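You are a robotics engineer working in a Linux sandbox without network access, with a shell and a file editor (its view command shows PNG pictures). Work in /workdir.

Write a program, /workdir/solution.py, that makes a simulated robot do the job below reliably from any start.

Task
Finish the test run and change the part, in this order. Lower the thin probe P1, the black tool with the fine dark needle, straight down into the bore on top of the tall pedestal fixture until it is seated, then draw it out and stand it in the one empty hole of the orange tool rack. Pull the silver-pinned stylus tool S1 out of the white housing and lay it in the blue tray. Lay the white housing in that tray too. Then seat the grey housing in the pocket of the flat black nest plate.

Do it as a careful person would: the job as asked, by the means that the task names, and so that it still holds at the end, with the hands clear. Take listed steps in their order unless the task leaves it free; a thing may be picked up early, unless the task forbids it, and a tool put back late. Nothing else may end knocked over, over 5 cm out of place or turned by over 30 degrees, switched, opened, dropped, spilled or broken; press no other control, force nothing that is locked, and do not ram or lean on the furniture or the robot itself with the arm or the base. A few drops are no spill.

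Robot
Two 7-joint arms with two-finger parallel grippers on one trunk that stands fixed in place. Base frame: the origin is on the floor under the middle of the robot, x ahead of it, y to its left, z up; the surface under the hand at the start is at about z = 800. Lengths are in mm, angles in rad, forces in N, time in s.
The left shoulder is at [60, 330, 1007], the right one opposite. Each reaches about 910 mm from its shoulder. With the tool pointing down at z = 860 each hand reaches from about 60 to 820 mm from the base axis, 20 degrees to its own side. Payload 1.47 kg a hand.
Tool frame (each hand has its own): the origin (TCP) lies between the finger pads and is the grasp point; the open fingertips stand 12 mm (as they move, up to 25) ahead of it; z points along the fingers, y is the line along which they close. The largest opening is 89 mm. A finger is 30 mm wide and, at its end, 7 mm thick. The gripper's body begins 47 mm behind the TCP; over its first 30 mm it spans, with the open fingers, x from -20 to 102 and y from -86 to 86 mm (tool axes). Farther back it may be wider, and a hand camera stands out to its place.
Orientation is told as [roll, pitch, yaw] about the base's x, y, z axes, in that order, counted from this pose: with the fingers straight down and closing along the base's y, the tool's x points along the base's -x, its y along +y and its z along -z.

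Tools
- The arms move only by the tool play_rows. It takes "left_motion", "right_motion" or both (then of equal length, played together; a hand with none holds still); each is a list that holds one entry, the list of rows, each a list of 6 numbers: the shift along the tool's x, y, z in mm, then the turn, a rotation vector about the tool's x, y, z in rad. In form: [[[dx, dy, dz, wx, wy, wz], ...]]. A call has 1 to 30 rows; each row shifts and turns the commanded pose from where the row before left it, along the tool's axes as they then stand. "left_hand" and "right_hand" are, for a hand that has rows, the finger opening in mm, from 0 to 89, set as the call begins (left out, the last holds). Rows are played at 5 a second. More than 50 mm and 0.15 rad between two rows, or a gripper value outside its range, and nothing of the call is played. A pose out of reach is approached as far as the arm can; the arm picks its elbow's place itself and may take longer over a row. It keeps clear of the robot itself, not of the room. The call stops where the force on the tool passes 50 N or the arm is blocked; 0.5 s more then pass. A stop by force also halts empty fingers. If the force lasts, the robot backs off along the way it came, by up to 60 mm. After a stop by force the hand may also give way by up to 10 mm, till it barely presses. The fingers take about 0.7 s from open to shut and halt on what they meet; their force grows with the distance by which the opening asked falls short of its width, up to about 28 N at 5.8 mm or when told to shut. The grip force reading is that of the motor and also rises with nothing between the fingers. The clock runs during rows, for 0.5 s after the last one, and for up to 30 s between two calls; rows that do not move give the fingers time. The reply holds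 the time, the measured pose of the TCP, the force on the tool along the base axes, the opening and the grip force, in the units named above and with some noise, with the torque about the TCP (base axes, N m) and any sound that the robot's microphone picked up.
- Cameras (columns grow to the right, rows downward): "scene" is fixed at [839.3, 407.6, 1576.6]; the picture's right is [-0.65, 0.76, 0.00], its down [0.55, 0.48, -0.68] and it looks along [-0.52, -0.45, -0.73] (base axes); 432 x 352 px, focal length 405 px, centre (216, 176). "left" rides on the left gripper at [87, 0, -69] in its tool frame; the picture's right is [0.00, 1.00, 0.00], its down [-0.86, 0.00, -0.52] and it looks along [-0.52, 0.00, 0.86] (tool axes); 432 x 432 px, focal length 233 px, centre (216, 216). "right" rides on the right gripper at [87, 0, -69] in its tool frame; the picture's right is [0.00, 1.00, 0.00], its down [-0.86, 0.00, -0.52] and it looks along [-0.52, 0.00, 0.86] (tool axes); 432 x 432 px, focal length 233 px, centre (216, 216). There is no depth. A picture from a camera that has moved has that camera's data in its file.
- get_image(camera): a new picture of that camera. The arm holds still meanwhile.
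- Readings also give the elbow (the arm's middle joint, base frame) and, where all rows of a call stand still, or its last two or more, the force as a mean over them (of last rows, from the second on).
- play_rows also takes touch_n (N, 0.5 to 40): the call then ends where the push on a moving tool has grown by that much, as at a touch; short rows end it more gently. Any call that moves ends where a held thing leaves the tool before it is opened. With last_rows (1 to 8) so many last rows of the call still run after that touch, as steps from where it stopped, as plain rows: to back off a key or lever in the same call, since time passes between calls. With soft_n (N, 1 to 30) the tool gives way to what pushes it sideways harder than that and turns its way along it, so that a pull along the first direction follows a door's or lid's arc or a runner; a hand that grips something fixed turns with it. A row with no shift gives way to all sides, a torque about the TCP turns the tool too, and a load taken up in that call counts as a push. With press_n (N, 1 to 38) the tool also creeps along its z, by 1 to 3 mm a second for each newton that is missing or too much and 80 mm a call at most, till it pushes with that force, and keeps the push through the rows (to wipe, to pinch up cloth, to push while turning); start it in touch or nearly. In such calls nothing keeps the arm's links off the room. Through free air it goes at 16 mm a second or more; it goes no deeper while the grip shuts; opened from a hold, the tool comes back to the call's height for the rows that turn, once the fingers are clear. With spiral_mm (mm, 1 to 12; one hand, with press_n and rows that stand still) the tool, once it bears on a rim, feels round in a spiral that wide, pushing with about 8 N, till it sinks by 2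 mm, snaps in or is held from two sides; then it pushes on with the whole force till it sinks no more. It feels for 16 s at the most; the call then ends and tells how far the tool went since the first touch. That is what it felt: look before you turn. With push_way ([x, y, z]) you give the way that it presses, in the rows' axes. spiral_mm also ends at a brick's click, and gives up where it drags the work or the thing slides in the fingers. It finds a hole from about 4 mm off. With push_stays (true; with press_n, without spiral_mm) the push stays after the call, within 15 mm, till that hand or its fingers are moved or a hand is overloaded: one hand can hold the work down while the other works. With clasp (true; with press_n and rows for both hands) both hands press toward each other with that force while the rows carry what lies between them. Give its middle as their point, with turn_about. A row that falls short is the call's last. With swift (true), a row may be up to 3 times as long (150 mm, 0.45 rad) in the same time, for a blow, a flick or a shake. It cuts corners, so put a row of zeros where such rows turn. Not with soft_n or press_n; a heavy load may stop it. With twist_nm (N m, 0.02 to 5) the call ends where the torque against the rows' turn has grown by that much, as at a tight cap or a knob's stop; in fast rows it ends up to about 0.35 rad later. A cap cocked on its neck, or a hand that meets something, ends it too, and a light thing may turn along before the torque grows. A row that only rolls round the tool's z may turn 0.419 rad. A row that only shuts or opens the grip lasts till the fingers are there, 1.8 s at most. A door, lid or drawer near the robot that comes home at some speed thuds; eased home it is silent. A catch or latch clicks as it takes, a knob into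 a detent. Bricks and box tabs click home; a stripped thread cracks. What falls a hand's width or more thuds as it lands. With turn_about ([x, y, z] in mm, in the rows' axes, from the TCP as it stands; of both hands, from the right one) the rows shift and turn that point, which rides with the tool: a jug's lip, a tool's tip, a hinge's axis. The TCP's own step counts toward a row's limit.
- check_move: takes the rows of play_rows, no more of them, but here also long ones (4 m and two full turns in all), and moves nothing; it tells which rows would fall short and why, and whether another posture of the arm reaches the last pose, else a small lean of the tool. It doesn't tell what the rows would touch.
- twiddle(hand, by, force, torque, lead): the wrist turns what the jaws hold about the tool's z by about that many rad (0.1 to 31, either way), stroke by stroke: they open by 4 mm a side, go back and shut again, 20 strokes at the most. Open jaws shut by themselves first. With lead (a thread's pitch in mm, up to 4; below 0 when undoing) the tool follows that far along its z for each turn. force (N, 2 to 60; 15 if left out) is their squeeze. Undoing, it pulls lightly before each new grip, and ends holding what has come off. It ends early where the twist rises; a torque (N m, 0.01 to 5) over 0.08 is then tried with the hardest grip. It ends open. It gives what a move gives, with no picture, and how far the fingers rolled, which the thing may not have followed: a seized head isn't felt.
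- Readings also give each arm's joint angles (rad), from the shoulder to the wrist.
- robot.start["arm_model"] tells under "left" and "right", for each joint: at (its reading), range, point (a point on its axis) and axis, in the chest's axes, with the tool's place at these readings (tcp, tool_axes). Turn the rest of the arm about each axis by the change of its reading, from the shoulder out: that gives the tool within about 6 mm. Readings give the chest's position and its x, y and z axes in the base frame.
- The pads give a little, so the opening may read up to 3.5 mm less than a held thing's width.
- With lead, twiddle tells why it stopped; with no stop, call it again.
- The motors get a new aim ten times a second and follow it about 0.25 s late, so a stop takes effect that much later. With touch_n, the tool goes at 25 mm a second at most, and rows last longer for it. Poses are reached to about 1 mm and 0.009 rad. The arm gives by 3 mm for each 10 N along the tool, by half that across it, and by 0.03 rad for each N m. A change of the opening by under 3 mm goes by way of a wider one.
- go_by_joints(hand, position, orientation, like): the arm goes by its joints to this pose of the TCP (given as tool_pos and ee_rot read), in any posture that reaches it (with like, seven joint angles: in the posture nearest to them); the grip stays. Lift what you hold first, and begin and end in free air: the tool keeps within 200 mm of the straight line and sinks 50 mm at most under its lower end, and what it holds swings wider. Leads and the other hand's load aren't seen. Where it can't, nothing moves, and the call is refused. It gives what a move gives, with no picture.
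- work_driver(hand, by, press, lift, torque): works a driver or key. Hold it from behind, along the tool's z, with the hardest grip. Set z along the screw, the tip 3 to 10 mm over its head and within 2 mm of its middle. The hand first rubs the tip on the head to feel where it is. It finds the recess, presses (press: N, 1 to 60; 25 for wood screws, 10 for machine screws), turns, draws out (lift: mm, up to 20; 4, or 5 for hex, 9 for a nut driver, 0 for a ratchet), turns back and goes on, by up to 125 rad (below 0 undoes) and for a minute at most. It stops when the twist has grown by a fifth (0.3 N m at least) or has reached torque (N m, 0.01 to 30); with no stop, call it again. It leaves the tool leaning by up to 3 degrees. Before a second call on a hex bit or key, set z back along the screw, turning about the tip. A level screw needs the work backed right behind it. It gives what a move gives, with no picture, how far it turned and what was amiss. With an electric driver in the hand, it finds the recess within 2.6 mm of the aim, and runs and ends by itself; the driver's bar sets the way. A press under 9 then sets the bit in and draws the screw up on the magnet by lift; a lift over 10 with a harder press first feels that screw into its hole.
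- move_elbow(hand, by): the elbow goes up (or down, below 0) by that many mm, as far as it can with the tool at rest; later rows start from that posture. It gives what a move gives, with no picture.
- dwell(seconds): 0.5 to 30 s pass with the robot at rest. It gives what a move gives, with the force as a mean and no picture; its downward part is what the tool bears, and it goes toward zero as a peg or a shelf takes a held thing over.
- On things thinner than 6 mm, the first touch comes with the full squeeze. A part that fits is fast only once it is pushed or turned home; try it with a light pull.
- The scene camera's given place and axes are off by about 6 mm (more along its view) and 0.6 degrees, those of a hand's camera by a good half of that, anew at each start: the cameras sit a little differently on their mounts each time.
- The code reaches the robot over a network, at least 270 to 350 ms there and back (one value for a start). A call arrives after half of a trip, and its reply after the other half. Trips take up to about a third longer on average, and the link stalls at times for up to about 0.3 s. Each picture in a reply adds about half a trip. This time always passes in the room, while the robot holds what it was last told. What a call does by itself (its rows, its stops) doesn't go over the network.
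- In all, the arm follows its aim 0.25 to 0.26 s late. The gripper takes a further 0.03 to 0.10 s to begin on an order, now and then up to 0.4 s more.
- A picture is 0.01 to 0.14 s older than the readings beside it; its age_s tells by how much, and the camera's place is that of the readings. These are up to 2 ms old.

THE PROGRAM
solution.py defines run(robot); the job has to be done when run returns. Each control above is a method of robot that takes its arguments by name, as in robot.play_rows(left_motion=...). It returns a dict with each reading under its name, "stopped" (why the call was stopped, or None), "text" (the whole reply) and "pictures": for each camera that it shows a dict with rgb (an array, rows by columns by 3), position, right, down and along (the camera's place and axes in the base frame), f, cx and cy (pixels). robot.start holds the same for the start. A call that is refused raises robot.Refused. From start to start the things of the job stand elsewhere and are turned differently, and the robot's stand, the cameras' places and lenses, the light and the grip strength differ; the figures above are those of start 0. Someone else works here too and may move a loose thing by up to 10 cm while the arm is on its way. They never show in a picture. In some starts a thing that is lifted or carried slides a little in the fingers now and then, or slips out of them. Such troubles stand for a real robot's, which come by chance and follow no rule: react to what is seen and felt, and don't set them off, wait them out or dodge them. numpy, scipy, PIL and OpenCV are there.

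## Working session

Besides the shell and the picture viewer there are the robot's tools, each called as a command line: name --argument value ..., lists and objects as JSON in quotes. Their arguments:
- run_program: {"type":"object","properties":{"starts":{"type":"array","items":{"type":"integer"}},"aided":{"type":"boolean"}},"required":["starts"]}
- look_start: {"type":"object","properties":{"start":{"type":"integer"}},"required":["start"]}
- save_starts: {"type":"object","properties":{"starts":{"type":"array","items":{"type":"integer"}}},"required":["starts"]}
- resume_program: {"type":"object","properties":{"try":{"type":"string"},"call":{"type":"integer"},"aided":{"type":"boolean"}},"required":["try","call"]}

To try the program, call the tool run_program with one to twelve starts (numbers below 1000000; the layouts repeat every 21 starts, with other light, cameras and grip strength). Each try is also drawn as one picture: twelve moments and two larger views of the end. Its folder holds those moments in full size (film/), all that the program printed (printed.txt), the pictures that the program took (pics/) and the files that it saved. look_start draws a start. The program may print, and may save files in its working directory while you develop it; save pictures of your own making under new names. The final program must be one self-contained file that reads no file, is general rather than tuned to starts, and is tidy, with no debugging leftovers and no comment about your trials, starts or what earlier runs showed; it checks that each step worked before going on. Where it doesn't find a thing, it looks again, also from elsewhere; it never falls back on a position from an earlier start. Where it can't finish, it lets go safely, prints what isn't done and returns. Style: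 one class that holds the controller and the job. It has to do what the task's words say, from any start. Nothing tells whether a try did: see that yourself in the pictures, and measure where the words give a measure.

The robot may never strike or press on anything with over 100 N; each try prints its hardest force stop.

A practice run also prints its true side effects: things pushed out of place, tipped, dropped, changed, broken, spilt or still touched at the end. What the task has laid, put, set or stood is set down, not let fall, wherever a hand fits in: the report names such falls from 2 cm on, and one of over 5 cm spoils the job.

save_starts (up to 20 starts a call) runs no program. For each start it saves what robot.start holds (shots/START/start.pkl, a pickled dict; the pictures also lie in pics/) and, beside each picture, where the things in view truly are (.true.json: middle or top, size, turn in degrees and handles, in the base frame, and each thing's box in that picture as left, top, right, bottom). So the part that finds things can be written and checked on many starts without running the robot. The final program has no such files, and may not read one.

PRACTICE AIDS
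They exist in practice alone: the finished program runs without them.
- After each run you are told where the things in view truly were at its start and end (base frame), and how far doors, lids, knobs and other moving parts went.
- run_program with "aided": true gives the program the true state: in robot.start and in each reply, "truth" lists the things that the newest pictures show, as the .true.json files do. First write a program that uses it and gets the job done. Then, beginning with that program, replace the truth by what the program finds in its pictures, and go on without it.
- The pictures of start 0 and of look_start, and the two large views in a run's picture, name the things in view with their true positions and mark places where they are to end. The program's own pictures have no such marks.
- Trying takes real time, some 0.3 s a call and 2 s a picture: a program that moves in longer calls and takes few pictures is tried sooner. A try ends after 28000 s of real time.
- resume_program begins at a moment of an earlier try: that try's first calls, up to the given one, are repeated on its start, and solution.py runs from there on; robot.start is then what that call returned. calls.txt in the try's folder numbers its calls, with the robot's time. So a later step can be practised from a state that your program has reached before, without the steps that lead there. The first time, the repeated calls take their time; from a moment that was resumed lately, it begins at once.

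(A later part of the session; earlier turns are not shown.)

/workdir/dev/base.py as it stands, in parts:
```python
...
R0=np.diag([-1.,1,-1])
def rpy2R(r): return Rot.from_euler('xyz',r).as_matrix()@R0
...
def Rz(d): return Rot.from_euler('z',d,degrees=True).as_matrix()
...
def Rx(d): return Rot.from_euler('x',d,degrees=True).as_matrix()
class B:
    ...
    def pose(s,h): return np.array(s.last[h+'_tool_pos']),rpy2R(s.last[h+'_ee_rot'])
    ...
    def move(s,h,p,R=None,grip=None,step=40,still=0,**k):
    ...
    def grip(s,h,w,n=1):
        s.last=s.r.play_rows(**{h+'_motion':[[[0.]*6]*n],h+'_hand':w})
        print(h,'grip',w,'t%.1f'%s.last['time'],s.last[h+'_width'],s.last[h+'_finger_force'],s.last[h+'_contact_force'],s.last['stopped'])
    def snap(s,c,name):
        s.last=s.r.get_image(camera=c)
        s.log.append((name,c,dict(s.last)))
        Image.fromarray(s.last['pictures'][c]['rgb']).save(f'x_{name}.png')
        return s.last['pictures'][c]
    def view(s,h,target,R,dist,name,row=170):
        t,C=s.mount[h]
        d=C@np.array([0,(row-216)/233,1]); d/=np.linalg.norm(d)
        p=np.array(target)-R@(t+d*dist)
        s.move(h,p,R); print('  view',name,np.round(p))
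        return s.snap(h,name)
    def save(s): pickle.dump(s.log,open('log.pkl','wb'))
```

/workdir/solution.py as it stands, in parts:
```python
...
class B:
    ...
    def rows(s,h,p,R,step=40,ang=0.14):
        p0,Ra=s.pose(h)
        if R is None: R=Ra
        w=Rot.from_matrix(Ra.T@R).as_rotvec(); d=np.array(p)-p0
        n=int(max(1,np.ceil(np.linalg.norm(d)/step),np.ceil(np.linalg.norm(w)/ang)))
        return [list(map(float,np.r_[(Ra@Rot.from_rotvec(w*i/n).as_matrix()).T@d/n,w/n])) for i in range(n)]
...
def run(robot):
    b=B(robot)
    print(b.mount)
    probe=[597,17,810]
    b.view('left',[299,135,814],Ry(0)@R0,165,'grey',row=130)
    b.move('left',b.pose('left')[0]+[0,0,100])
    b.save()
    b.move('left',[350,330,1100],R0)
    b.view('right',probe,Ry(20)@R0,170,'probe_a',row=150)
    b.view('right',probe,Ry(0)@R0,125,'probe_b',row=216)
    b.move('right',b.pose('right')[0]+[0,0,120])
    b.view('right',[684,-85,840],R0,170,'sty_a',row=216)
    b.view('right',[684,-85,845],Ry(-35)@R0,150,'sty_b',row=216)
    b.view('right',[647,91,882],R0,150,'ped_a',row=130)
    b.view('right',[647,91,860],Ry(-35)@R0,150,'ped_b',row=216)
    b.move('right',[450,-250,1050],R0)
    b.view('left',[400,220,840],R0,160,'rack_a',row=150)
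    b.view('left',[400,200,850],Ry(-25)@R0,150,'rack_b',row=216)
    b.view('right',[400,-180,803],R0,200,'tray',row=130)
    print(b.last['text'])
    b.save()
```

run_program --starts '[0]' --aided true

```text
start 0: the program crashed; ended at 2 s after 2 calls; force stops 0; side effects: none; picture: runs/003_start0/film.png
truly, at the start (base frame, mm): thin probe tool middle [597.0, 17.0, 810.0], turned -164.0 degrees; pedestal fixture bore top [647.0, 91.0, 850.0], turned -90.0 degrees; left tool rack hole top [400.0, 254.0, 804.0], turned -90.0 degrees; stylus tool middle [689.0, -94.0, 843.0], turned -84.0 degrees; blue parts tray top [400.0, -180.0, 803.0], turned -90.0 degrees; reader housing middle [684.0, -78.0, 814.0], turned -90.0 degrees; reader housing middle [299.0, 135.0, 807.0], turned 172.0 degrees; nest plate pocket top [684.0, -78.0, 807.0], turned -90.0 degrees; stylus tool middle [400.0, 146.0, 838.0], turned -90.0 degrees; thick probe tool middle [400.0, 199.0, 837.0], turned -90.0 degrees; tool rack middle [400.0, 200.0, 820.0], turned -90.0 degrees; parts tray middle [400.0, -180.0, 807.0], turned -90.0 degrees; pedestal fixture middle [647.0, 91.0, 841.0], turned -90.0 degrees; nest plate middle [684.0, -78.0, 805.0], turned -90.0 degrees; key tool middle [700.0, 294.0, 850.0], turned -90.0 degrees
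truly, at the end (base frame, mm): thin probe tool middle [597.0, 17.0, 810.0], turned -164.0 degrees; pedestal fixture bore top [647.0, 91.0, 850.0], turned -90.0 degrees; left tool rack hole top [400.0, 254.0, 804.0], turned -90.0 degrees; stylus tool middle [689.0, -94.0, 843.0], turned -84.0 degrees; blue parts tray top [400.0, -180.0, 803.0], turned -90.0 degrees; reader housing middle [684.0, -78.0, 814.0], turned -90.0 degrees; reader housing middle [299.0, 135.0, 807.0], turned 172.0 degrees; nest plate pocket top [684.0, -78.0, 807.0], turned -90.0 degrees; stylus tool middle [400.0, 146.0, 838.0], turned -90.0 degrees; thick probe tool middle [400.0, 199.0, 837.0], turned -90.0 degrees; tool rack middle [400.0, 200.0, 820.0], turned -90.0 degrees; parts tray middle [400.0, -180.0, 807.0], turned -90.0 degrees; pedestal fixture middle [647.0, 91.0, 841.0], turned -90.0 degrees; rotary fixture middle [700.0, 284.0, 820.0], turned -90.0 degrees; nest plate middle [684.0, -78.0, 805.0], turned -90.0 degrees
{'left': (array([ 86.5,   0.4, -68.2]), array([[ 1.300e-03, -8.563e-01, -5.165e-01],
       [ 1.000e+00,  7.000e-04,  1.300e-03],
       [-8.000e-04, -5.165e-01,  8.563e-01]])), 'right': (array([ 87. ,   0.8, -70.1]), array([[ 1.100e-03, -8.561e-01, -5.168e-01],
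       [ 1.000e+00,  6.000e-04,  1.200e-03],
       [-8.000e-04, -5.168e-01,  8.561e-01]]))}
left t1.7 err [-1.   3.1 -2. ] rot [ 0.002  0.003 -0.   ] F [-0.4, 0.7, 0.2] w 88.6 0.1
  view grey [354. 134. 908.]
Traceback (most recent call last):
  File "solution.py", line 54, in run
    b.move('left',b.pose('left')[0]+[0,0,100])
                  ~~~~~~^^^^^^^^
  File "solution.py", line 18, in pose
    def pose(s,h): return np.array(s.last[h+'_tool_pos']),rpy2R(s.last[h+'_ee_rot'])
                                   ~~~~~~^^^^^^^^^^^^^^^
KeyError: 'left_tool_pos'
```

```bash
cd /workdir; ls -R runs/003_start0 | head -40; cat runs/003_start0/calls.txt; python3 - <<'E'
for f in ['dev/base.py','solution.py']:
    s=open(f).read()
    s=s.replace("s.last=s.r.get_image(camera=c)\n","r=s.r.get_image(camera=c); s.last={**s.last,**r}\n")
    s=s.replace("s.move(h,p,R); print('  view'","s.move(h,p,R,still=2); print('  view'")
    s=s.replace("    print(b.last['text'])","    print(b.last['text']); t=time.time(); r=b.move('right',b.pose('right')[0]+[0,0,10]); print(time.time()-t,type(r),r.keys(),r['text'],r['pictures'].keys(),type(r['pictures']))")
    open(f,'w').write(s)
E
```

```text
runs/003_start0:
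calls.txt
film
film.png
pics
printed.txt
solution.py
x_grey.png

runs/003_start0/film:
00_0s.png
01_0s.png
02_0s.png
03_0s.png
04_0s.png
05_0s.png
06_2s.png
07_2s.png
08_2s.png
09_2s.png
10_2s.png
11_2s.png

runs/003_start0/pics:
000_left.json
000_left.png
000_right.json
000_right.png
000_scene.json
000_scene.png
002_left.json
002_left.png
1 1.7 s play_rows
2 2.1 s get_image
```

run_program --starts '[0]' --aided true

```text
start 0: the program ran to its end; ended at 39 s after 25 calls; force stops 0; side effects: none; picture: runs/004_start0/film.png
truly, at the start (base frame, mm): thin probe tool middle [597.0, 17.0, 810.0], turned -164.0 degrees; pedestal fixture bore top [647.0, 91.0, 850.0], turned -90.0 degrees; left tool rack hole top [400.0, 254.0, 804.0], turned -90.0 degrees; stylus tool middle [689.0, -94.0, 843.0], turned -84.0 degrees; blue parts tray top [400.0, -180.0, 803.0], turned -90.0 degrees; reader housing middle [684.0, -78.0, 814.0], turned -90.0 degrees; reader housing middle [299.0, 135.0, 807.0], turned 172.0 degrees; nest plate pocket top [684.0, -78.0, 807.0], turned -90.0 degrees; stylus tool middle [400.0, 146.0, 838.0], turned -90.0 degrees; thick probe tool middle [400.0, 199.0, 837.0], turned -90.0 degrees; tool rack middle [400.0, 200.0, 820.0], turned -90.0 degrees; parts tray middle [400.0, -180.0, 807.0], turned -90.0 degrees; pedestal fixture middle [647.0, 91.0, 841.0], turned -90.0 degrees; nest plate middle [684.0, -78.0, 805.0], turned -90.0 degrees; key tool middle [700.0, 294.0, 850.0], turned -90.0 degrees
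truly, at the end (base frame, mm): thin probe tool middle [520.0, 70.0, 810.0], turned -151.0 degrees; pedestal fixture bore top [647.0, 91.0, 850.0], turned -90.0 degrees; left tool rack hole top [400.0, 254.0, 804.0], turned -90.0 degrees; stylus tool middle [689.0, -94.0, 843.0], turned -84.0 degrees; blue parts tray top [400.0, -180.0, 803.0], turned -90.0 degrees; reader housing middle [684.0, -78.0, 814.0], turned -90.0 degrees; reader housing middle [299.0, 135.0, 807.0], turned 172.0 degrees; nest plate pocket top [684.0, -78.0, 807.0], turned -90.0 degrees; thick probe tool middle [400.0, 199.0, 837.0], turned -90.0 degrees; stylus tool middle [400.0, 146.0, 838.0], turned -90.0 degrees; tool rack middle [400.0, 200.0, 820.0], turned -90.0 degrees; parts tray middle [400.0, -180.0, 807.0], turned -90.0 degrees; nest plate middle [684.0, -78.0, 805.0], turned -90.0 degrees; pedestal fixture middle [647.0, 91.0, 841.0], turned -90.0 degrees; key tool middle [700.0, 294.0, 850.0], turned -90.0 degrees; rotary fixture middle [700.0, 284.0, 820.0], turned -90.0 degrees
truly, parts that move: tare key slides from 0 (shut) to 1 (open) mm: -0 at the start, -0 to -0 on the way, -0 at the end
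88.8 0.1
  view probe_a [669.  16. 884.]
right t12.4 err [-1.5  0.1 -0.8] rot [-0.002 -0.002  0.003] F [-0.4, 0.2, 0.0] w 88.8 0.0
  view probe_b [619.  16. 847.]
right t14.5 err [-0.8  1.   0.7] rot None F [-0.1, -1.0, -0.7] w 88.8 0.0
right t16.5 err [-1.9 -1.2  3. ] rot [-0.002  0.002  0.002] F [-0.9, -0.1, 0.2] w 88.8 0.1
  view sty_a [683. -86. 915.]
right t19.4 err [ 2.2 -1.9  0.4] rot [ 0.002  0.002 -0.001] F [0.3, 0.0, 0.6] w 88.8 0.0
  view sty_b [658. -86. 898.]
right t22.2 err [-13.7 -46.3 -19.4] rot [ 0.005 -0.15   0.   ] F [0.1, 0.0, -0.4] w 88.8 0.1
  view ped_a [706.  90. 959.]
right t25.1 err [ 1.6 -0.2  0.4] rot [-0.007 -0.002 -0.003] F [0.7, 0.7, -0.1] w 88.8 0.1
  view ped_b [621.  90. 913.]
right t28.9 err [-1.8  2.9 -1.2] rot [ 0.007 -0.002 -0.002] F [0.3, -0.3, -0.1] w 88.8 0.1
left t31.3 err [-0.6  1.1  2.1] rot [0. 0. 0.] F [-0.1, -0.6, 0.8] w 88.6 0.0
  view rack_a [444. 219. 926.]
left t34.1 err [ 0.9 -0.4 -2.1] rot [-0.     0.003  0.003] F [0.0, 0.9, 0.0] w 88.6 0.1
  view rack_b [383. 199. 908.]
right t36.8 err [ 3.6 -0.4  0.2] rot [-0.002 -0.002  0.003] F [-0.2, -0.1, -0.2] w 88.8 0.0
  view tray [ 449. -181.  929.]
taken
right t38.4 err [-0.7 -0.7  1.2] rot None F [-0.3, -0.5, 0.0] w 88.8 0.0
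0.6413612365722656 <class 'dict'> dict_keys(['stopped', 'text', 'time', 'left_tool_pos', 'left_ee_rot', 'left_contact_force', 'left_moment', 'left_width', 'left_finger_force', 'left_joint angles', 'left_elbow', 'right_tool_pos', 'right_ee_rot', 'right_contact_force', 'right_moment', 'right_width', 'right_finger_force', 'right_joint angles', 'right_elbow', "right joints allow a turn about the tool's z of", 'chest position', 'chest axes', 'truth', 'pictures']) time: 38.4
left_tool_pos: [383.8, 199.0, 906.3]
left_ee_rot: [0.0, -0.431, 0.004]
left_contact_force: [-0.5, -0.6, 0.3]
left_moment: [0.02, 0.01, 0.01]
left_width: 88.6
left_finger_force: 0.0
left_joint angles: [1.049, -0.689, -0.634, 2.833, -0.97, 0.714, -1.977]
left_elbow: [9.1, 479.2, 1258.2]
right_tool_pos: [452.2, -182.1, 940.7]
right_ee_rot: [0.0, -0.002, 0.003]
right_contact_force: [-0.3, -0.5, 0.0]
right_moment: [-0.02, 0.02, 0.01]
right_width: 88.8
right_finger_force: 0.0
right_joint angles: [1.276, -0.218, -0.873, 2.267, -0.197, 1.023, -2.627]
right_elbow: [93.3, -370.1, 1299.7]
right joints allow a turn about the tool's z of: [5.76, -1.047]
chest position: [0.0, 0.2, 1007.1]
chest axes: [[1.0, 0.0, 0.0], [0.0, 1.0, -0.0001], [0.0, 0.0001, 1.0]] dict_keys([]) <class 'dict'>
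```

```bash
cd /workdir; cat > dev/mont.py <<'E'
import sys
from PIL import Image, ImageDraw
# usage: mont.py out cols scale file[:l,t,r,b] ...
out,cols,sc=sys.argv[1],int(sys.argv[2]),float(sys.argv[3])
ims=[]
for f in sys.argv[4:]:
    box=None
    if ':' in f: f,b=f.split(':'); box=tuple(map(int,b.split(',')))
    im=Image.open(f).convert('RGB')
    if box: im=im.crop(box)
    im=im.resize((int(im.width*sc),int(im.height*sc)),Image.BICUBIC)
    ImageDraw.Draw(im).text((2,2),f.replace('runs/','')[-34:],fill=(255,255,0))
    ims.append(im)
w=max(i.width for i in ims);h=max(i.height for i in ims)
M=Image.new('RGB',(w*min(cols,len(ims)),h*((len(ims)+cols-1)//cols)))
for k,i in enumerate(ims): M.paste(i,(w*(k%cols),h*(k//cols)))
M.save(out)
E
d=runs/004_start0; python3 dev/mont.py dev/v.png 3 1.3 $d/x_{grey,probe_a,sty_a,sty_b,ped_a,ped_b,rack_a,rack_b,tray}.png
```

```text
(no output)
```

View /workdir/dev/v.png

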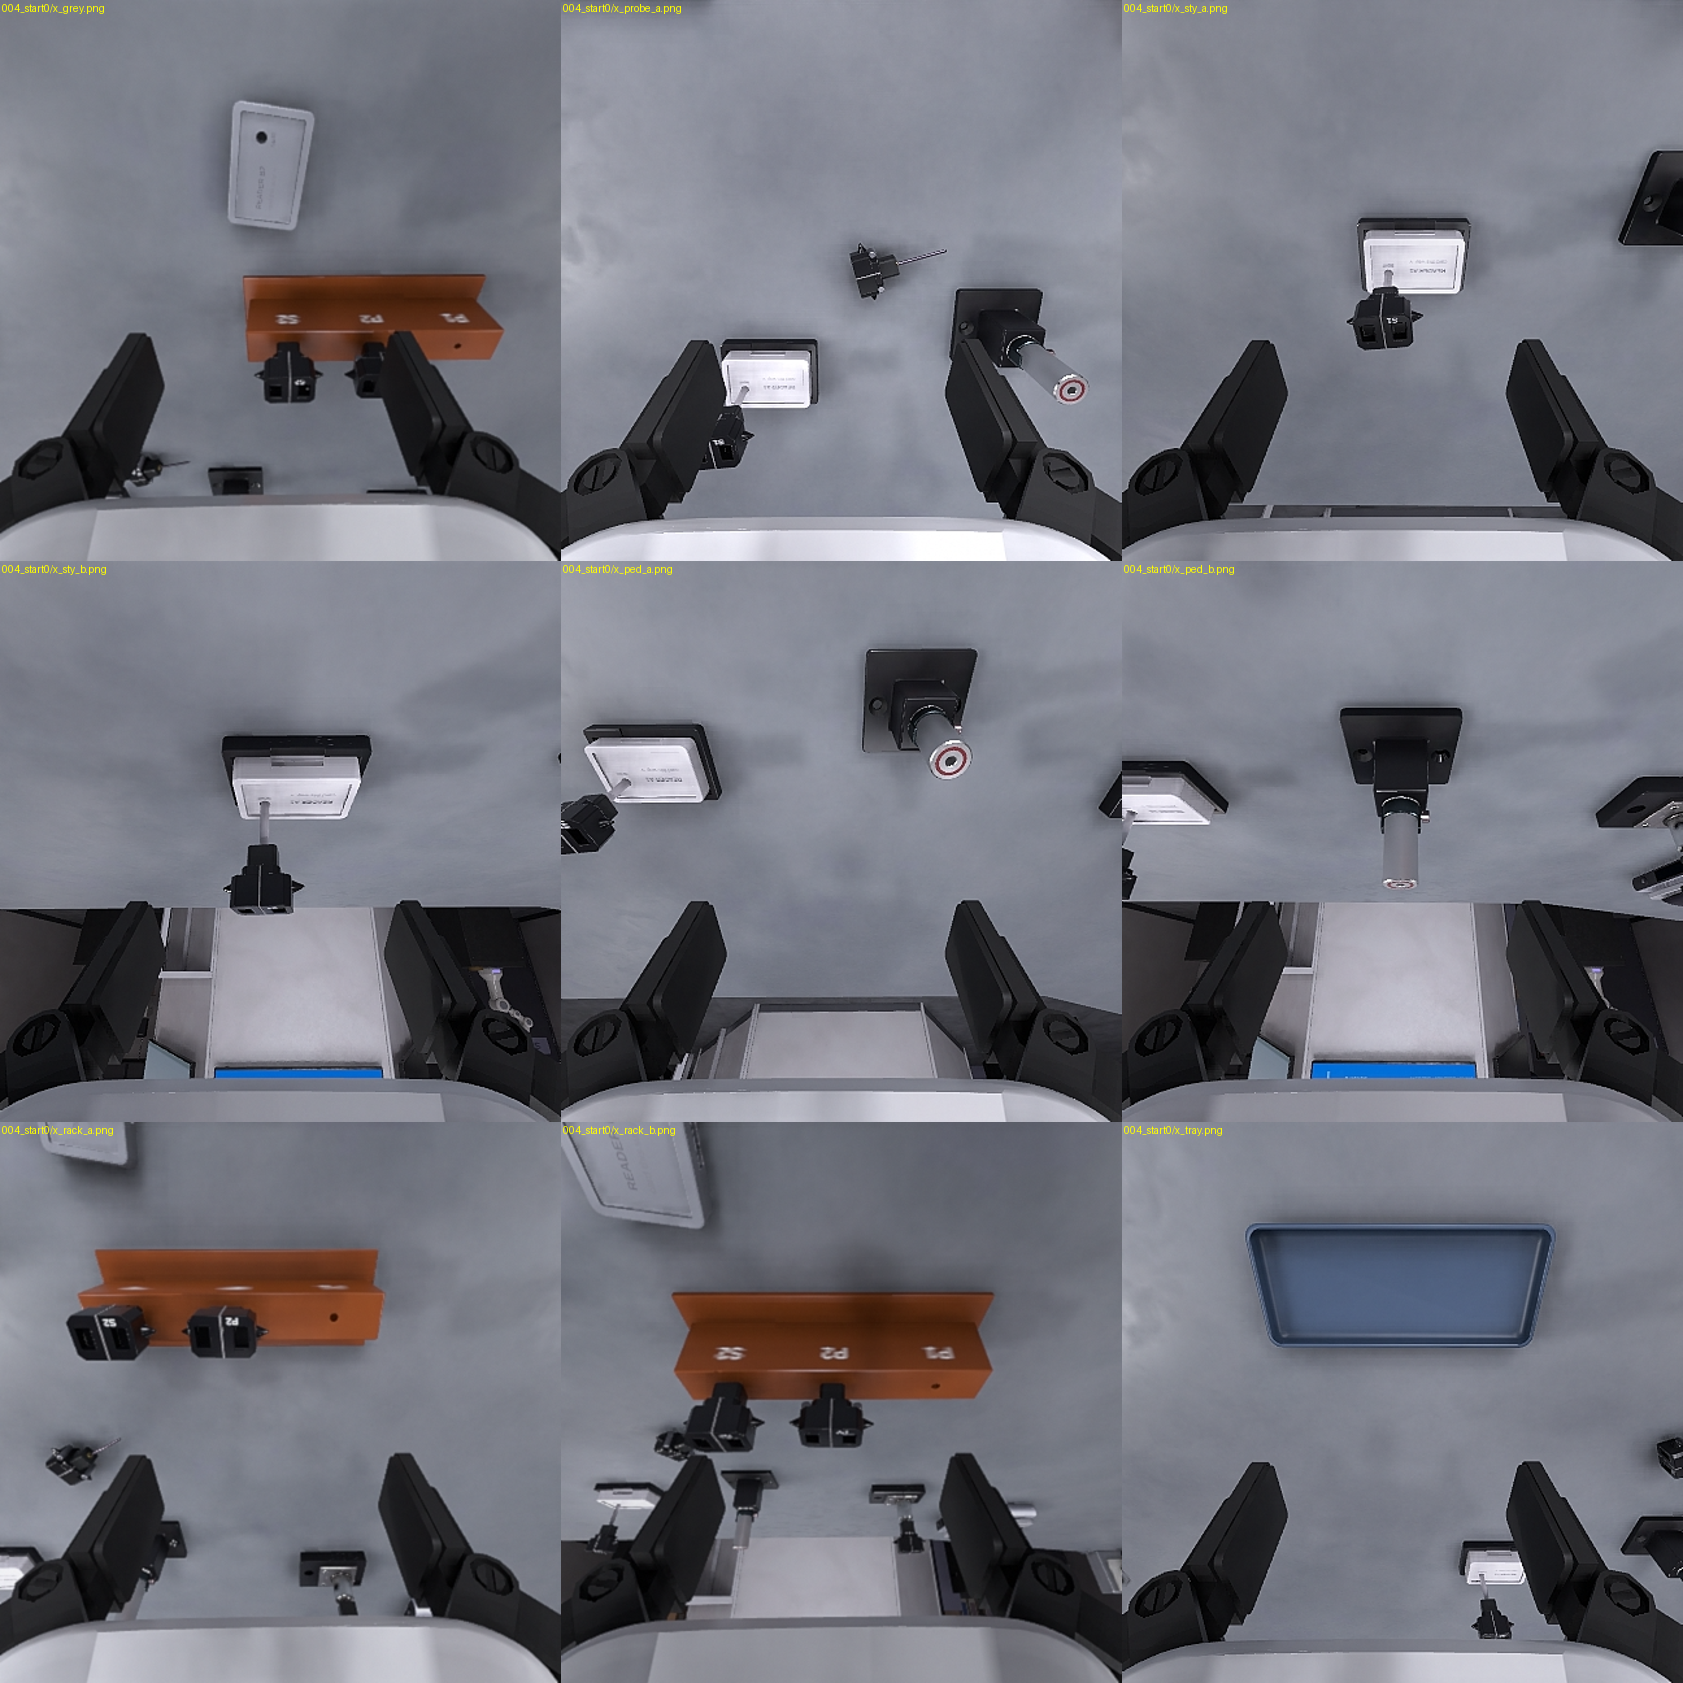

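View /workdir/dev/v.png

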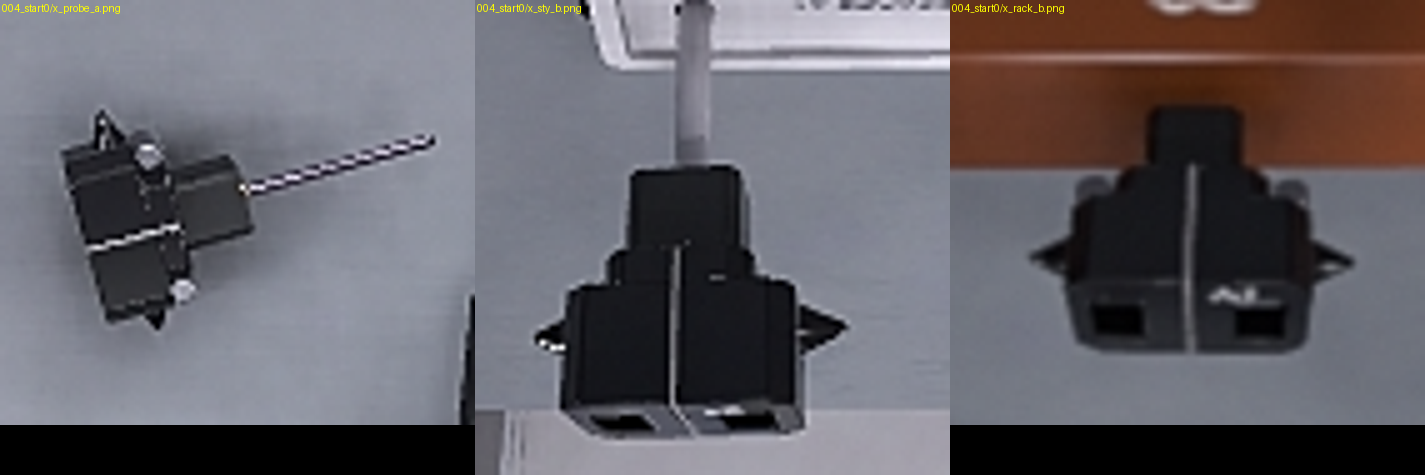

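```bash
cd /workdir; cat >> dev/base.py <<'E'
    def truth(s,name,cam='scene'):
        r=s.r.get_image(camera=cam)
        return [t for t in r['truth'] if t['name']==name]
def frame(z,y):
    z=np.array(z,float);z/=np.linalg.norm(z);y=np.array(y,float);y-=z*(y@z);y/=np.linalg.norm(y)
    return np.array([np.cross(y,z),y,z]).T
E
cat dev/base.py > solution.py; cat >> solution.py <<'E'
def run(robot):
    b=B(robot)
    b.move('left',[350,330,1100],R0)
    for i in range(2):
        t=b.truth('thin probe tool')[0]; print(t)
        c=np.array(t['centre'])
        b.move('right',c+[0,0,90],R0,still=2)
    t=b.truth('thin probe tool','right')[0]; print(t)
    c=np.array(t['centre']); a=np.radians(t['yaw']-90); n=np.array([np.cos(a),np.sin(a),0])
    b.move('right',c+[75,-20,95],R0,grip=60,still=2); b.snap('right','top')
    R=frame([0,0,-1],np.cross([0,0,-1],-n))
    print(R)
    g=c-n*24
    b.move('right',g+[0,0,100],R,still=2); b.snap('right','a')
    b.move('right',g+[0,0,40],R,still=2); b.snap('right','b')
    b.move('right',g+[0,0,18],R,still=2); b.snap('right','c')
    for w in (50,46,42,38,34,30,0): b.grip('right',w,2)
    b.snap('right','d');print(b.truth('thin probe tool','right'))
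    b.move('right',g+[0,0,150],R,still=2); b.snap('right','e');print(b.truth('thin probe tool','right'))
    b.move('right',[480,-20,1000],R0,still=2); b.snap('right','f');print(b.truth('thin probe tool','right'))
    b.move('left',[480,200,1020],Rx(-50)@Rz(-90)@R0)
    b.view('left',[480,-20,985],Rx(-50)@Rz(-90)@R0,190,'g',row=216)
    b.snap('scene','h')
    b.save()
E
```

```text
(no output)
```

run_program --starts '[0]' --aided true

```text
start 0: the program ran to its end; ended at 42 s after 33 calls; force stops 0; side effects: none; picture: runs/005_start0/film.png
truly, at the start (base frame, mm): thin probe tool middle [597.0, 17.0, 810.0], turned -164.0 degrees; pedestal fixture bore top [647.0, 91.0, 850.0], turned -90.0 degrees; left tool rack hole top [400.0, 254.0, 804.0], turned -90.0 degrees; stylus tool middle [689.0, -94.0, 843.0], turned -84.0 degrees; blue parts tray top [400.0, -180.0, 803.0], turned -90.0 degrees; reader housing middle [684.0, -78.0, 814.0], turned -90.0 degrees; reader housing middle [299.0, 135.0, 807.0], turned 172.0 degrees; nest plate pocket top [684.0, -78.0, 807.0], turned -90.0 degrees; stylus tool middle [400.0, 146.0, 838.0], turned -90.0 degrees; thick probe tool middle [400.0, 199.0, 837.0], turned -90.0 degrees; tool rack middle [400.0, 200.0, 820.0], turned -90.0 degrees; parts tray middle [400.0, -180.0, 807.0], turned -90.0 degrees; pedestal fixture middle [647.0, 91.0, 841.0], turned -90.0 degrees; nest plate middle [684.0, -78.0, 805.0], turned -90.0 degrees; key tool middle [700.0, 294.0, 850.0], turned -90.0 degrees
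truly, at the end (base frame, mm): thin probe tool middle [597.0, 17.0, 810.0], turned -164.0 degrees; pedestal fixture bore top [647.0, 91.0, 850.0], turned -90.0 degrees; left tool rack hole top [400.0, 254.0, 804.0], turned -90.0 degrees; stylus tool middle [689.0, -94.0, 843.0], turned -84.0 degrees; blue parts tray top [400.0, -180.0, 803.0], turned -90.0 degrees; reader housing middle [684.0, -78.0, 814.0], turned -90.0 degrees; reader housing middle [299.0, 135.0, 807.0], turned 172.0 degrees; nest plate pocket top [684.0, -78.0, 807.0], turned -90.0 degrees; thick probe tool middle [400.0, 199.0, 837.0], turned -90.0 degrees; stylus tool middle [400.0, 146.0, 838.0], turned -90.0 degrees; tool rack middle [400.0, 200.0, 820.0], turned -90.0 degrees; parts tray middle [400.0, -180.0, 807.0], turned -90.0 degrees; pedestal fixture middle [647.0, 91.0, 841.0], turned -90.0 degrees; nest plate middle [684.0, -78.0, 805.0], turned -90.0 degrees; key tool middle [700.0, 294.0, 850.0], turned -90.0 degrees; rotary fixture middle [700.0, 284.0, 820.0], turned -90.0 degrees
left t2.5 err [-0.4  1.5 -1.6] rot [0. 0. 0.] F [0.3, -0.1, -0.9] w 88.6 0.0
{'name': 'thin probe tool', 'centre': [597.0, 17.0, 810.0], 'size': [41.0, 20.0, 64.0], 'yaw': -164.0, 'tilt': 90, 'foot_top_z': [800.0, 820.0]}
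right t6.3 err [ 0.6 -0.8  0.7] rot [0. 0. 0.] F [-0.3, -0.3, 0.3] w 88.8 0.1
{'name': 'thin probe tool', 'centre': [597.0, 17.0, 810.0], 'size': [41.0, 20.0, 64.0], 'yaw': -164.0, 'tilt': 90, 'foot_top_z': [800.0, 820.0]}
right t8.3 err [-0.1  0.  -0.7] rot [0. 0. 0.] F [0.3, -0.5, -1.1] w 88.8 0.0
{'name': 'thin probe tool', 'centre': [597.0, 17.0, 810.0], 'size': [41.0, 20.0, 64.0], 'yaw': -164.0, 'tilt': 90, 'foot_top_z': [800.0, 820.0]}
right t10.4 err [2.6 0.5 0.6] rot [0. 0. 0.] F [-0.6, 0.3, 0.6] w 60.0 0.1
[[ 0.27563736 -0.9612617   0.        ]
 [-0.9612617  -0.27563736  0.        ]
 [ 0.          0.         -1.        ]]
right t14.2 err [32.8  2.  -3.3] rot [-0.001 -0.004 -0.936] F [-0.1, -0.1, -0.4] w 60.0 0.2
right t16.7 err [32.7  0.5 55.8] rot [ 0.001 -0.003 -0.927] F [-0.9, 0.4, -0.8] w 60.0 0.1
right t18.4 err [32.7  0.5 77.8] rot [ 0.002 -0.002 -0.927] F [-0.4, 0.3, -0.9] w 60.0 0.1
right grip 50 t20.5 49.7 0.1 [0.3, 0.3, 0.9] None
right grip 46 t21.8 46.2 0.0 [0.8, -0.9, 0.1] None
right grip 42 t23.0 41.9 0.1 [-0.5, 0.1, 0.7] None
right grip 38 t24.3 38.2 0.0 [0.7, -0.4, -0.4] None
right grip 34 t25.6 33.8 0.0 [-0.4, 0.4, 0.0] None
right grip 30 t26.9 30.0 0.0 [0.7, 0.3, 0.0] None
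right grip 0 t28.5 0.0 23.1 [-0.1, -0.6, 0.8] None
[{'name': 'thin probe tool', 'centre': [597.0, 17.0, 810.0], 'size': [41.0, 20.0, 64.0], 'yaw': -164.0, 'tilt': 90, 'foot_top_z': [800.0, 820.0]}]
right t30.7 err [ 32.6   0.5 -54.2] rot [ 0.002 -0.002 -0.932] F [-1.1, 0.1, 0.2] w 0.0 22.5
[{'name': 'thin probe tool', 'centre': [597.0, 17.0, 810.0], 'size': [41.0, 20.0, 64.0], 'yaw': -164.0, 'tilt': 90, 'foot_top_z': [800.0, 820.0]}]
right t34.5 err [ 2.7 -0.9 -1.8] rot [ 0.    -0.002  0.   ] F [-0.4, 0.0, 0.8] w 0.0 22.5
[{'name': 'thin probe tool', 'centre': [597.0, 17.0, 810.0], 'size': [41.0, 20.0, 64.0], 'yaw': -164.0, 'tilt': 90, 'foot_top_z': [800.0, 820.0]}]
left t39.3 err [-38.8  38.3  24.8] rot [0.206 0.202 0.432] F [-1.1, -0.1, -0.5] w 88.6 0.0
left t40.3 err [-37.3 171.6   8.8] rot [0.199 0.197 0.424] F [-1.3, -0.2, 0.4] w 88.6 0.0
  view g [ 479.   60. 1037.]
```

```bash
cd /workdir; python3 - <<'E'
s=open('solution.py').read()
s=s.replace("R=frame([0,0,-1],np.cross([0,0,-1],-n))","R=frame([0,0,-1],np.cross([0,0,-1],n))")
s=s.replace("b.move('right',g+[0,0,18],R,still=2)","b.move('right',g+[0,0,16],R,still=2)")
i=s.index("    b.move('right',[480,-20,1000],R0")
s=s[:i]+'''    b.move('right',[480,-20,1000],R0,still=2); b.snap('right','f');print(b.truth('thin probe tool','right'))
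    R=Rx(-50)@Rz(90)@R0
    print(robot.check_move(left_motion=[b.rows('left',[480,200,1020],R)]))
    print(robot.check_move(left_motion=[b.rows('left',[480,200,1020],Rz(-90)@R0)]))
    b.move('left',[480,200,1020],R)
    b.view('left',[480,-20,985],Rx(-100)@Rz(90)@R0,190,'g',row=216)
    b.snap('scene','h')
    b.save()
'''
open('solution.py','w').write(s)
E
```

```text
(no output)
```

run_program --starts '[0]' --aided true

```text
start 0: the program ran to its end; ended at 45 s after 35 calls; force stops 0; side effects: probe is still touched; picture: runs/006_start0/film.png
truly, at the start (base frame, mm): thin probe tool middle [597.0, 17.0, 810.0], turned -164.0 degrees; pedestal fixture bore top [647.0, 91.0, 850.0], turned -90.0 degrees; left tool rack hole top [400.0, 254.0, 804.0], turned -90.0 degrees; stylus tool middle [689.0, -94.0, 843.0], turned -84.0 degrees; blue parts tray top [400.0, -180.0, 803.0], turned -90.0 degrees; reader housing middle [684.0, -78.0, 814.0], turned -90.0 degrees; reader housing middle [299.0, 135.0, 807.0], turned 172.0 degrees; nest plate pocket top [684.0, -78.0, 807.0], turned -90.0 degrees; stylus tool middle [400.0, 146.0, 838.0], turned -90.0 degrees; thick probe tool middle [400.0, 199.0, 837.0], turned -90.0 degrees; tool rack middle [400.0, 200.0, 820.0], turned -90.0 degrees; parts tray middle [400.0, -180.0, 807.0], turned -90.0 degrees; pedestal fixture middle [647.0, 91.0, 841.0], turned -90.0 degrees; nest plate middle [684.0, -78.0, 805.0], turned -90.0 degrees; key tool middle [700.0, 294.0, 850.0], turned -90.0 degrees
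truly, at the end (base frame, mm): thin probe tool middle [458.0, -23.0, 984.0], turned -90.0 degrees; pedestal fixture bore top [647.0, 91.0, 850.0], turned -90.0 degrees; stylus tool middle [689.0, -94.0, 843.0], turned -84.0 degrees; blue parts tray top [400.0, -180.0, 803.0], turned -90.0 degrees; reader housing middle [684.0, -78.0, 814.0], turned -90.0 degrees; reader housing middle [299.0, 135.0, 807.0], turned 172.0 degrees; nest plate pocket top [684.0, -78.0, 807.0], turned -90.0 degrees; stylus tool middle [400.0, 146.0, 838.0], turned -90.0 degrees; tool rack middle [400.0, 200.0, 820.0], turned -90.0 degrees; pedestal fixture middle [647.0, 91.0, 841.0], turned -90.0 degrees; parts tray middle [400.0, -180.0, 807.0], turned -90.0 degrees; nest plate middle [684.0, -78.0, 805.0], turned -90.0 degrees; key tool middle [700.0, 294.0, 850.0], turned -90.0 degrees; rotary fixture middle [700.0, 284.0, 820.0], turned -90.0 degrees
hand would fall short': 'row 11, 12 (row 11: joint 7 at its end (1 is at the shoulder); short by 15.0 mm and 0.122 rad; another posture of the arm reaches the last pose)', 'truth': [{'name': 'thin probe tool', 'centre': [458.0, -23.0, 985.0], 'size': [41.0, 20.0, 64.0], 'yaw': -90.0, 'tilt': 90, 'foot_top_z': [974.0, 995.0]}, {'name': 'pedestal fixture bore', 'top': [647.0, 91.0, 850.0], 'size': [4.0, 4.0], 'yaw': -90.0}, {'name': 'left tool rack hole', 'top': [400.0, 254.0, 804.0], 'size': [5.0, 5.0], 'yaw': -90.0}, {'name': 'stylus tool', 'centre': [689.0, -94.0, 843.0], 'size': [39.0, 21.0, 69.0], 'yaw': -84.0, 'tilt': 0, 'foot_top_z': [809.0, 878.0]}, {'name': 'blue parts tray', 'top': [400.0, -180.0, 803.0], 'size': [160.0, 60.0], 'yaw': -90.0}, {'name': 'reader housing', 'centre': [684.0, -78.0, 814.0], 'size': [62.0, 40.0, 15.0],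 'yaw': -90.0, 'tilt': 0, 'foot_top_z': [807.0, 821.0]}, {'name': 'reader housing', 'centre': [299.0, 135.0, 807.0], 'size': [62.0, 40.0, 15.0], 'yaw': 172.0, 'tilt': 0, 'foot_top_z': [800.0, 814.0]}, {'name': 'nest plate pocket', 'top': [684.0, -78.0, 807.0], 'size': [64.0, 42.0], 'yaw': -90.0}, {'name': 'stylus tool', 'centre': [400.0, 146.0, 838.0], 'size': [39.0, 21.0, 69.0], 'yaw': -90.0, 'tilt': 0, 'foot_top_z': [804.0, 873.0]}, {'name': 'parts tray', 'centre': [400.0, -180.0, 807.0], 'size': [170.0, 70.0, 14.0], 'yaw': -90.0, 'tilt': 0, 'foot_top_z': [800.0, 814.0]}, {'name': 'pedestal fixture', 'centre': [647.0, 91.0, 841.0], 'size': [61.0, 58.0, 82.0], 'yaw': -90.0, 'tilt': 0, 'foot_top_z': [800.0, 882.0]}, {'name': 'thick probe tool', 'centre': [400.0, 199.0, 837.0], 'size': [41.0, 20.0, 67.0], 'yaw': -90.0, 'tilt': 1, 'foot_top_z': [803.0, 872.0]}, {'name': 'nest plate', 'centre': [684.0, -78.0, 805.0], 'size': [72.0, 52.0, 9.0], 'yaw': -90.0, 'tilt': 0, 'foot_top_z': [800.0, 809.0]}, {'name': 'tool rack', 'centre': [400.0, 200.0, 820.0], 'size': [168.0, 60.0, 40.0], 'yaw': -90.0, 'tilt': 0, 'foot_top_z': [800.0, 840.0]}, {'name': 'key tool', 'centre': [700.0, 294.0, 850.0], 'size': [43.0, 21.0, 62.0], 'yaw': -90.0, 'tilt': 2, 'foot_top_z': [819.0, 882.0]}, {'name': 'rotary fixture', 'centre': [700.0, 284.0, 820.0], 'size': [73.0, 52.0, 40.0], 'yaw': -90.0, 'tilt': 0, 'foot_top_z': [800.0, 840.0]}], 'pictures': {}}
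left t40.9 err [1.9 0.2 2.5] rot [-0.     0.001 -0.001] F [-0.1, -0.9, -0.7] w 88.6 0.0
left t43.6 err [ 0.3  0.5 -2.3] rot [ 0.002 -0.003  0.001] F [0.6, 0.8, 0.0] w 88.6 0.1
  view g [481.  75. 980.]
```

```bash
cd /workdir; d=runs/006_start0; cut -c1-260 $d/printed.txt | tail -n +10; python3 dev/mont.py dev/v.png 3 2.4 $d/x_top.png:130,30,350,250 $d/x_b.png:106,100,326,320 $d/x_c.png:106,130,326,350 $d/x_d.png:106,130,326,350 $d/x_f.png:106,130,326,350 $d/x_g.png:106,106,326,326
```

```text
 [ 0.          0.         -1.        ]]
right t13.6 err [-3.4 -0.4 -0.7] rot [ 0.001 -0.002 -0.001] F [-1.5, 0.7, -0.3] w 60.1 0.0
right t15.8 err [-0.3  3.9  0. ] rot [-0.001  0.004 -0.   ] F [-0.2, -0.8, 0.4] w 60.1 0.0
right t17.9 err [-1.7 -0.1 -0.3] rot [-0.001  0.004 -0.   ] F [0.1, 0.2, 0.3] w 60.1 0.0
right grip 50 t20.0 49.8 0.0 [-1.5, 0.3, -0.2] None
right grip 46 t21.3 46.2 0.1 [0.3, 0.3, -0.3] None
right grip 42 t22.5 41.9 0.1 [0.9, -0.6, -0.3] None
right grip 38 t23.8 41.4 12.8 [-0.4, -1.2, -0.2] None
right grip 34 t25.2 41.4 26.8 [-0.1, 0.3, -0.5] None
right grip 30 t26.5 41.4 26.8 [0.2, 0.4, 0.1] None
right grip 0 t27.7 41.4 26.8 [1.1, 0.6, 0.6] None
[{'name': 'thin probe tool', 'centre': [595.0, 17.0, 810.0], 'size': [41.0, 20.0, 64.0], 'yaw': -164.0, 'tilt': 90, 'foot_top_z': [800.0, 820.0]}]
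right t31.0 err [-0.9 -0.  -0.5] rot [-0.003 -0.004 -0.   ] F [-0.5, 0.2, 0.0] w 41.4 26.8
[{'name': 'thin probe tool', 'centre': [596.0, 17.0, 943.0], 'size': [41.0, 20.0, 64.0], 'yaw': -164.0, 'tilt': 90, 'foot_top_z': [933.0, 954.0]}]
right t35.5 err [ 2.3 -3.2  0.4] rot [0.003 0.002 0.005] F [-0.2, -0.1, -0.3] w 41.4 27.1
[{'name': 'thin probe tool', 'centre': [458.0, -23.0, 984.0], 'size': [41.0, 20.0, 64.0], 'yaw': -90.0, 'tilt': 90, 'foot_top_z': [974.0, 995.0]}]
{'stopped': None, 'text': 'every row is in reach', 'every row is in reach': '', 'truth': [{'name': 'thin probe tool', 'centre': [458.0, -23.0, 984.0], 'size': [41.0, 20.0, 64.0], 'yaw': -90.0, 'tilt': 90, 'foot_top_z': [974.0, 995.0]}, {'name': 'pedestal fixtu
{'stopped': None, 'text': 'left hand would fall short: row 11, 12 (row 11: joint 7 at its end (1 is at the shoulder); short by 15.0 mm and 0.122 rad; another posture of the arm reaches the last pose)', 'left hand would fall short': 'row 11, 12 (row 11: joint 7
left t40.9 err [1.9 0.2 2.5] rot [-0.     0.001 -0.001] F [-0.1, -0.9, -0.7] w 88.6 0.0
left t43.6 err [ 0.3  0.5 -2.3] rot [ 0.002 -0.003  0.001] F [0.6, 0.8, 0.0] w 88.6 0.1
  view g [481.  75. 980.]
```

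View /workdir/dev/v.png

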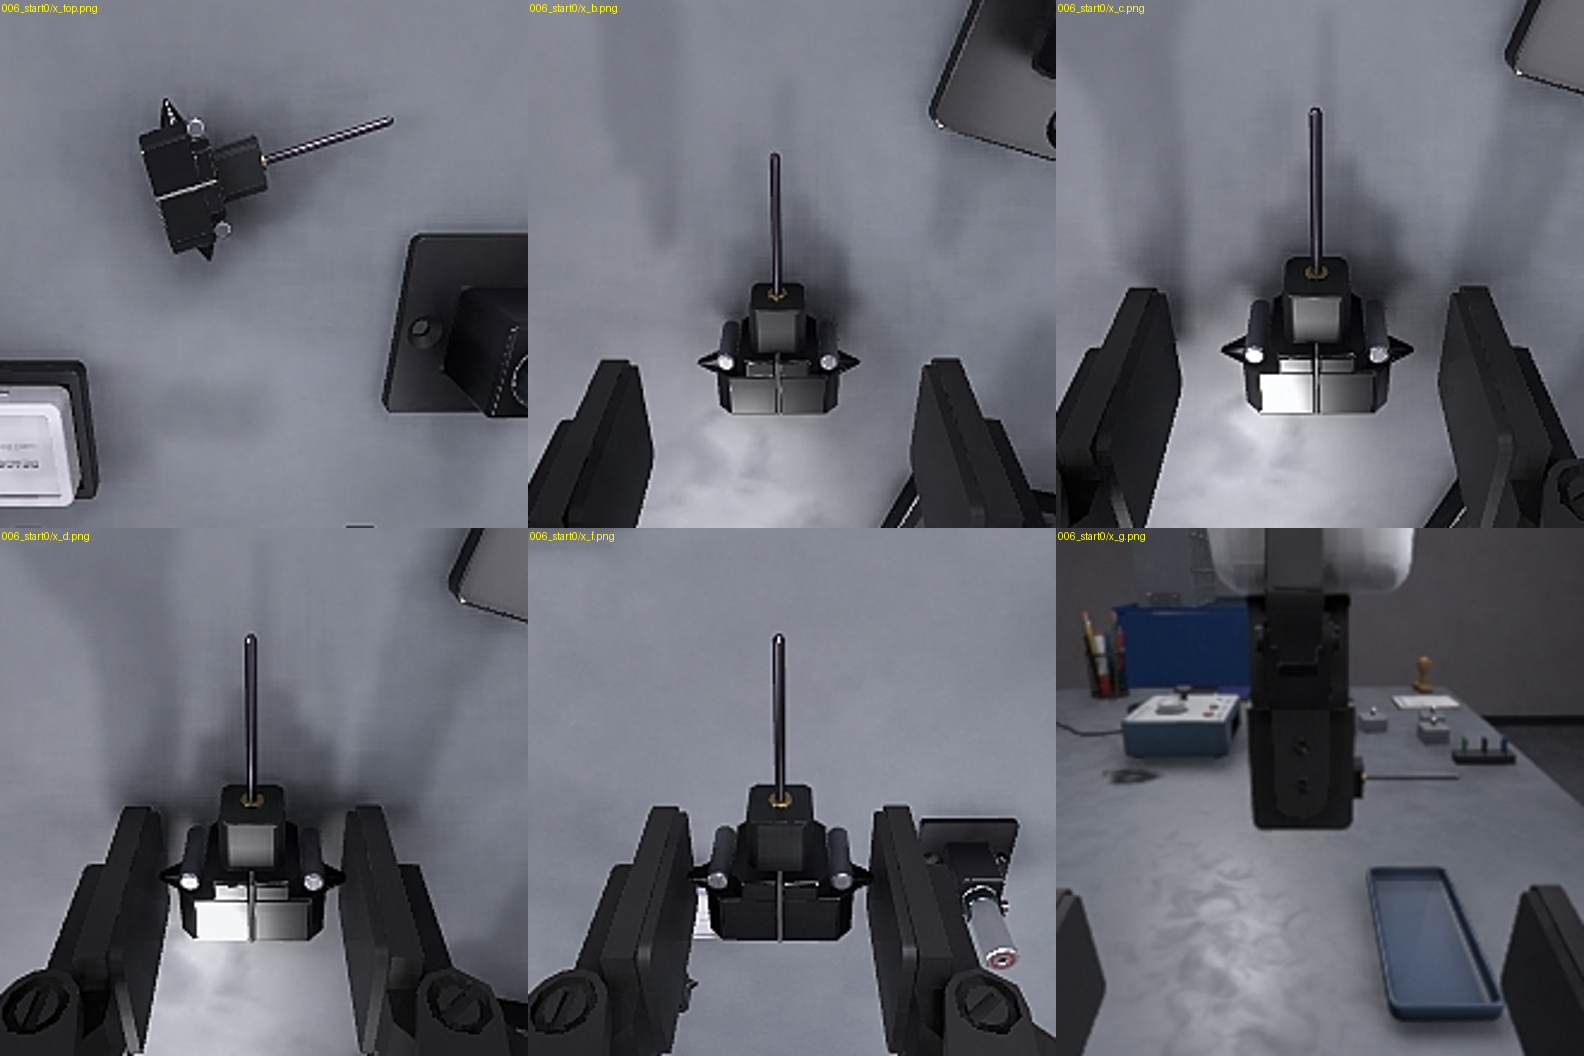

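```bash
cd /workdir; cat > dev/kin.py <<'E'
import numpy as np, pickle
from scipy.spatial.transform import Rotation as Rot
def fk(m,q,chest=(0,0,1007)):
    R=np.eye(3);t=np.zeros(3)
    for a,p,d in zip(np.array(m['axis']),np.array(m['point']),np.array(q)-m['at']):
        Q=Rot.from_rotvec(a/np.linalg.norm(a)*d).as_matrix()
        t=t+R@(p-Q@p);R=R@Q
    return R@np.array(m['tcp'])+t+chest,R@np.array(m['tool_axes']).T
E
cd dev; python3 - <<'E'
from base import *
from kin import fk
np.set_printoptions(suppress=True,precision=2,linewidth=200)
st=pickle.load(open('../shots/0/start.pkl','rb'))
for r in ('004','006'):
  for n,c,d in pickle.load(open(f'../runs/{r}_start0/log.pkl','rb')):
    if c=='scene':continue
    p=np.array(d[c+'_tool_pos']);R=rpy2R(d[c+'_ee_rot']);k=d['pictures'][c]
    C=np.array([k['right'],k['down'],k['along']]).T
    N=np.array([[0,1,0],[-.8562,0,-.5166],[-.5166,0,.8562]]).T
    pf,Rf=fk(st['arm_model'][c],d[c+'_joint angles'])
    print(n,c,R.T@(k['position']-p),1000*Rot.from_matrix(R.T@C@N.T).as_rotvec(),'fk',pf-p,1000*Rot.from_matrix(R.T@Rf).as_rotvec(),k['age_s'])
for s in range(6):
  d=pickle.load(open(f'../shots/{s}/start.pkl','rb'))
  for c in('left','right'):
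    p=np.array(d[c+'_tool_pos']);R=rpy2R(d[c+'_ee_rot']);k=d['pictures'][c]
    C=np.array([k['right'],k['down'],k['along']]).T
    print(s,c,R.T@(k['position']-p),1000*Rot.from_matrix(R.T@C@N.T).as_rotvec())
E
```

```text
grey left [ 86.3   0.2 -68.4] [-1.03  0.22 -1.32] fk [ 0.56 -0.62  0.32] [ 1.1  -0.47 -0.97] 0.021
probe_a right [ 86.81   0.97 -70.08] [ 0.55 -2.34 -2.82] fk [-0.26  0.46 -0.29] [ 1.42  0.4  -0.39] 0.031
probe_b right [ 86.76   1.02 -70.18] [-1.49 -0.5  -1.78] fk [ 0.18 -0.4  -0.59] [-0.01  0.59  1.01] 0.021
sty_a right [ 86.74   1.13 -70.13] [-0.72 -0.92 -2.01] fk [-0.04  0.63  0.35] [-0.05 -1.51 -2.44] 0.012
sty_b right [ 85.97   0.82 -70.08] [-1.48  1.26 -1.02] fk [-0.29  0.4  -0.5 ] [-0.61  1.74 -0.13] 0.045
ped_a right [ 86.59   1.05 -70.83] [-1.46 -0.35 -0.53] fk [-0.31  0.39 -0.13] [-0.55  0.01  0.11] 0.018
ped_b right [ 86.41   1.29 -70.45] [-1.19  1.32 -1.02] fk [ 0.23 -0.25  0.98] [-0.01 -0.02  2.12] 0.024
rack_a left [ 86.6   0.4 -68.6] [-1.18  0.45 -0.64] fk [-0.16 -0.03 -0.18] [-1.24  0.21  0.75] 0.014
rack_b left [ 86.84   0.82 -68.34] [-1.7   1.28 -0.89] fk [-0.12  0.53 -0.4 ] [-2.29  1.05  0.45] 0.04
tray right [ 86.86   0.82 -70.58] [-1.99  0.16 -2.87] fk [-0.48  0.55 -0.03] [-0.58  0.75 -3.02] 0.013
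top right [ 86.8   1.2 -70.3] [-0.68  0.22 -1.26] fk [ 0.39 -0.09 -0.06] [ 0.57 -0.64  0.66] 0.025
a right [ 87.62   0.28 -70.4 ] [ 0.31  1.33 -2.13] fk [ 0.1  -0.21  0.15] [-0.21  0.89  0.8 ] 0.014
b right [ 87.37   0.08 -70.5 ] [-0.31  1.2  -1.88] fk [ 0.3  -0.31  0.08] [-0.41  0.95 -0.37] 0.025
c right [ 87.31  -0.05 -70.6 ] [-0.32  1.26 -1.66] fk [-0.04 -0.57  0.04] [-0.82 -1.02 -1.48] 0.031
d right [ 87.28   0.05 -70.6 ] [-0.33  1.45 -1.76] fk [0.38 0.53 1.44] [-3.49  0.85 -0.84] 0.043
e right [ 87.55   0.08 -70.25] [-0.69  0.64 -2.72] fk [ 0.36  0.25 -0.22] [-1.49  0.6   0.59] 0.041
f right [ 86.84   1.14 -70.42] [-1.72 -1.2  -0.9 ] fk [-0.35 -0.18  0.1 ] [-0.26  0.37  0.19] 0.028
g left [ 85.96  -0.24 -70.27] [ 2.39 -1.1  -0.03] fk [-0.08  0.17  0.54] [-0.34  1.19  1.82] 0.017
0 left [ 86.5   0.4 -68.2] [-0.78  0.14 -1.29]
0 right [ 87.    0.8 -70.1] [-0.76 -0.22 -1.12]
1 left [ 86.8  -0.4 -68.3] [-1.03  0.58  2.13]
1 right [ 86.4  -0.8 -70.4] [-1.46  0.36  2.19]
2 left [ 87.   -0.1 -68.5] [0.39 0.22 0.91]
2 right [ 87.1  -0.6 -70.5] [0.07 0.36 1.04]
3 left [ 85.9   0.1 -67.9] [-0.2  -2.11  0.91]
3 right [ 85.7   0.2 -70.4] [-0.02 -1.75  1.01]
4 left [ 87.2  -0.3 -68.9] [-0.07 -1.89  0.42]
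4 right [ 87.3  -0.6 -70. ] [ 0.08 -2.33  0.5 ]
5 left [ 86.4   0.7 -68.1] [-1.01 -1.75  1.49]
5 right [ 86.6   0.9 -70.2] [-1.19 -1.17  1.34]
```

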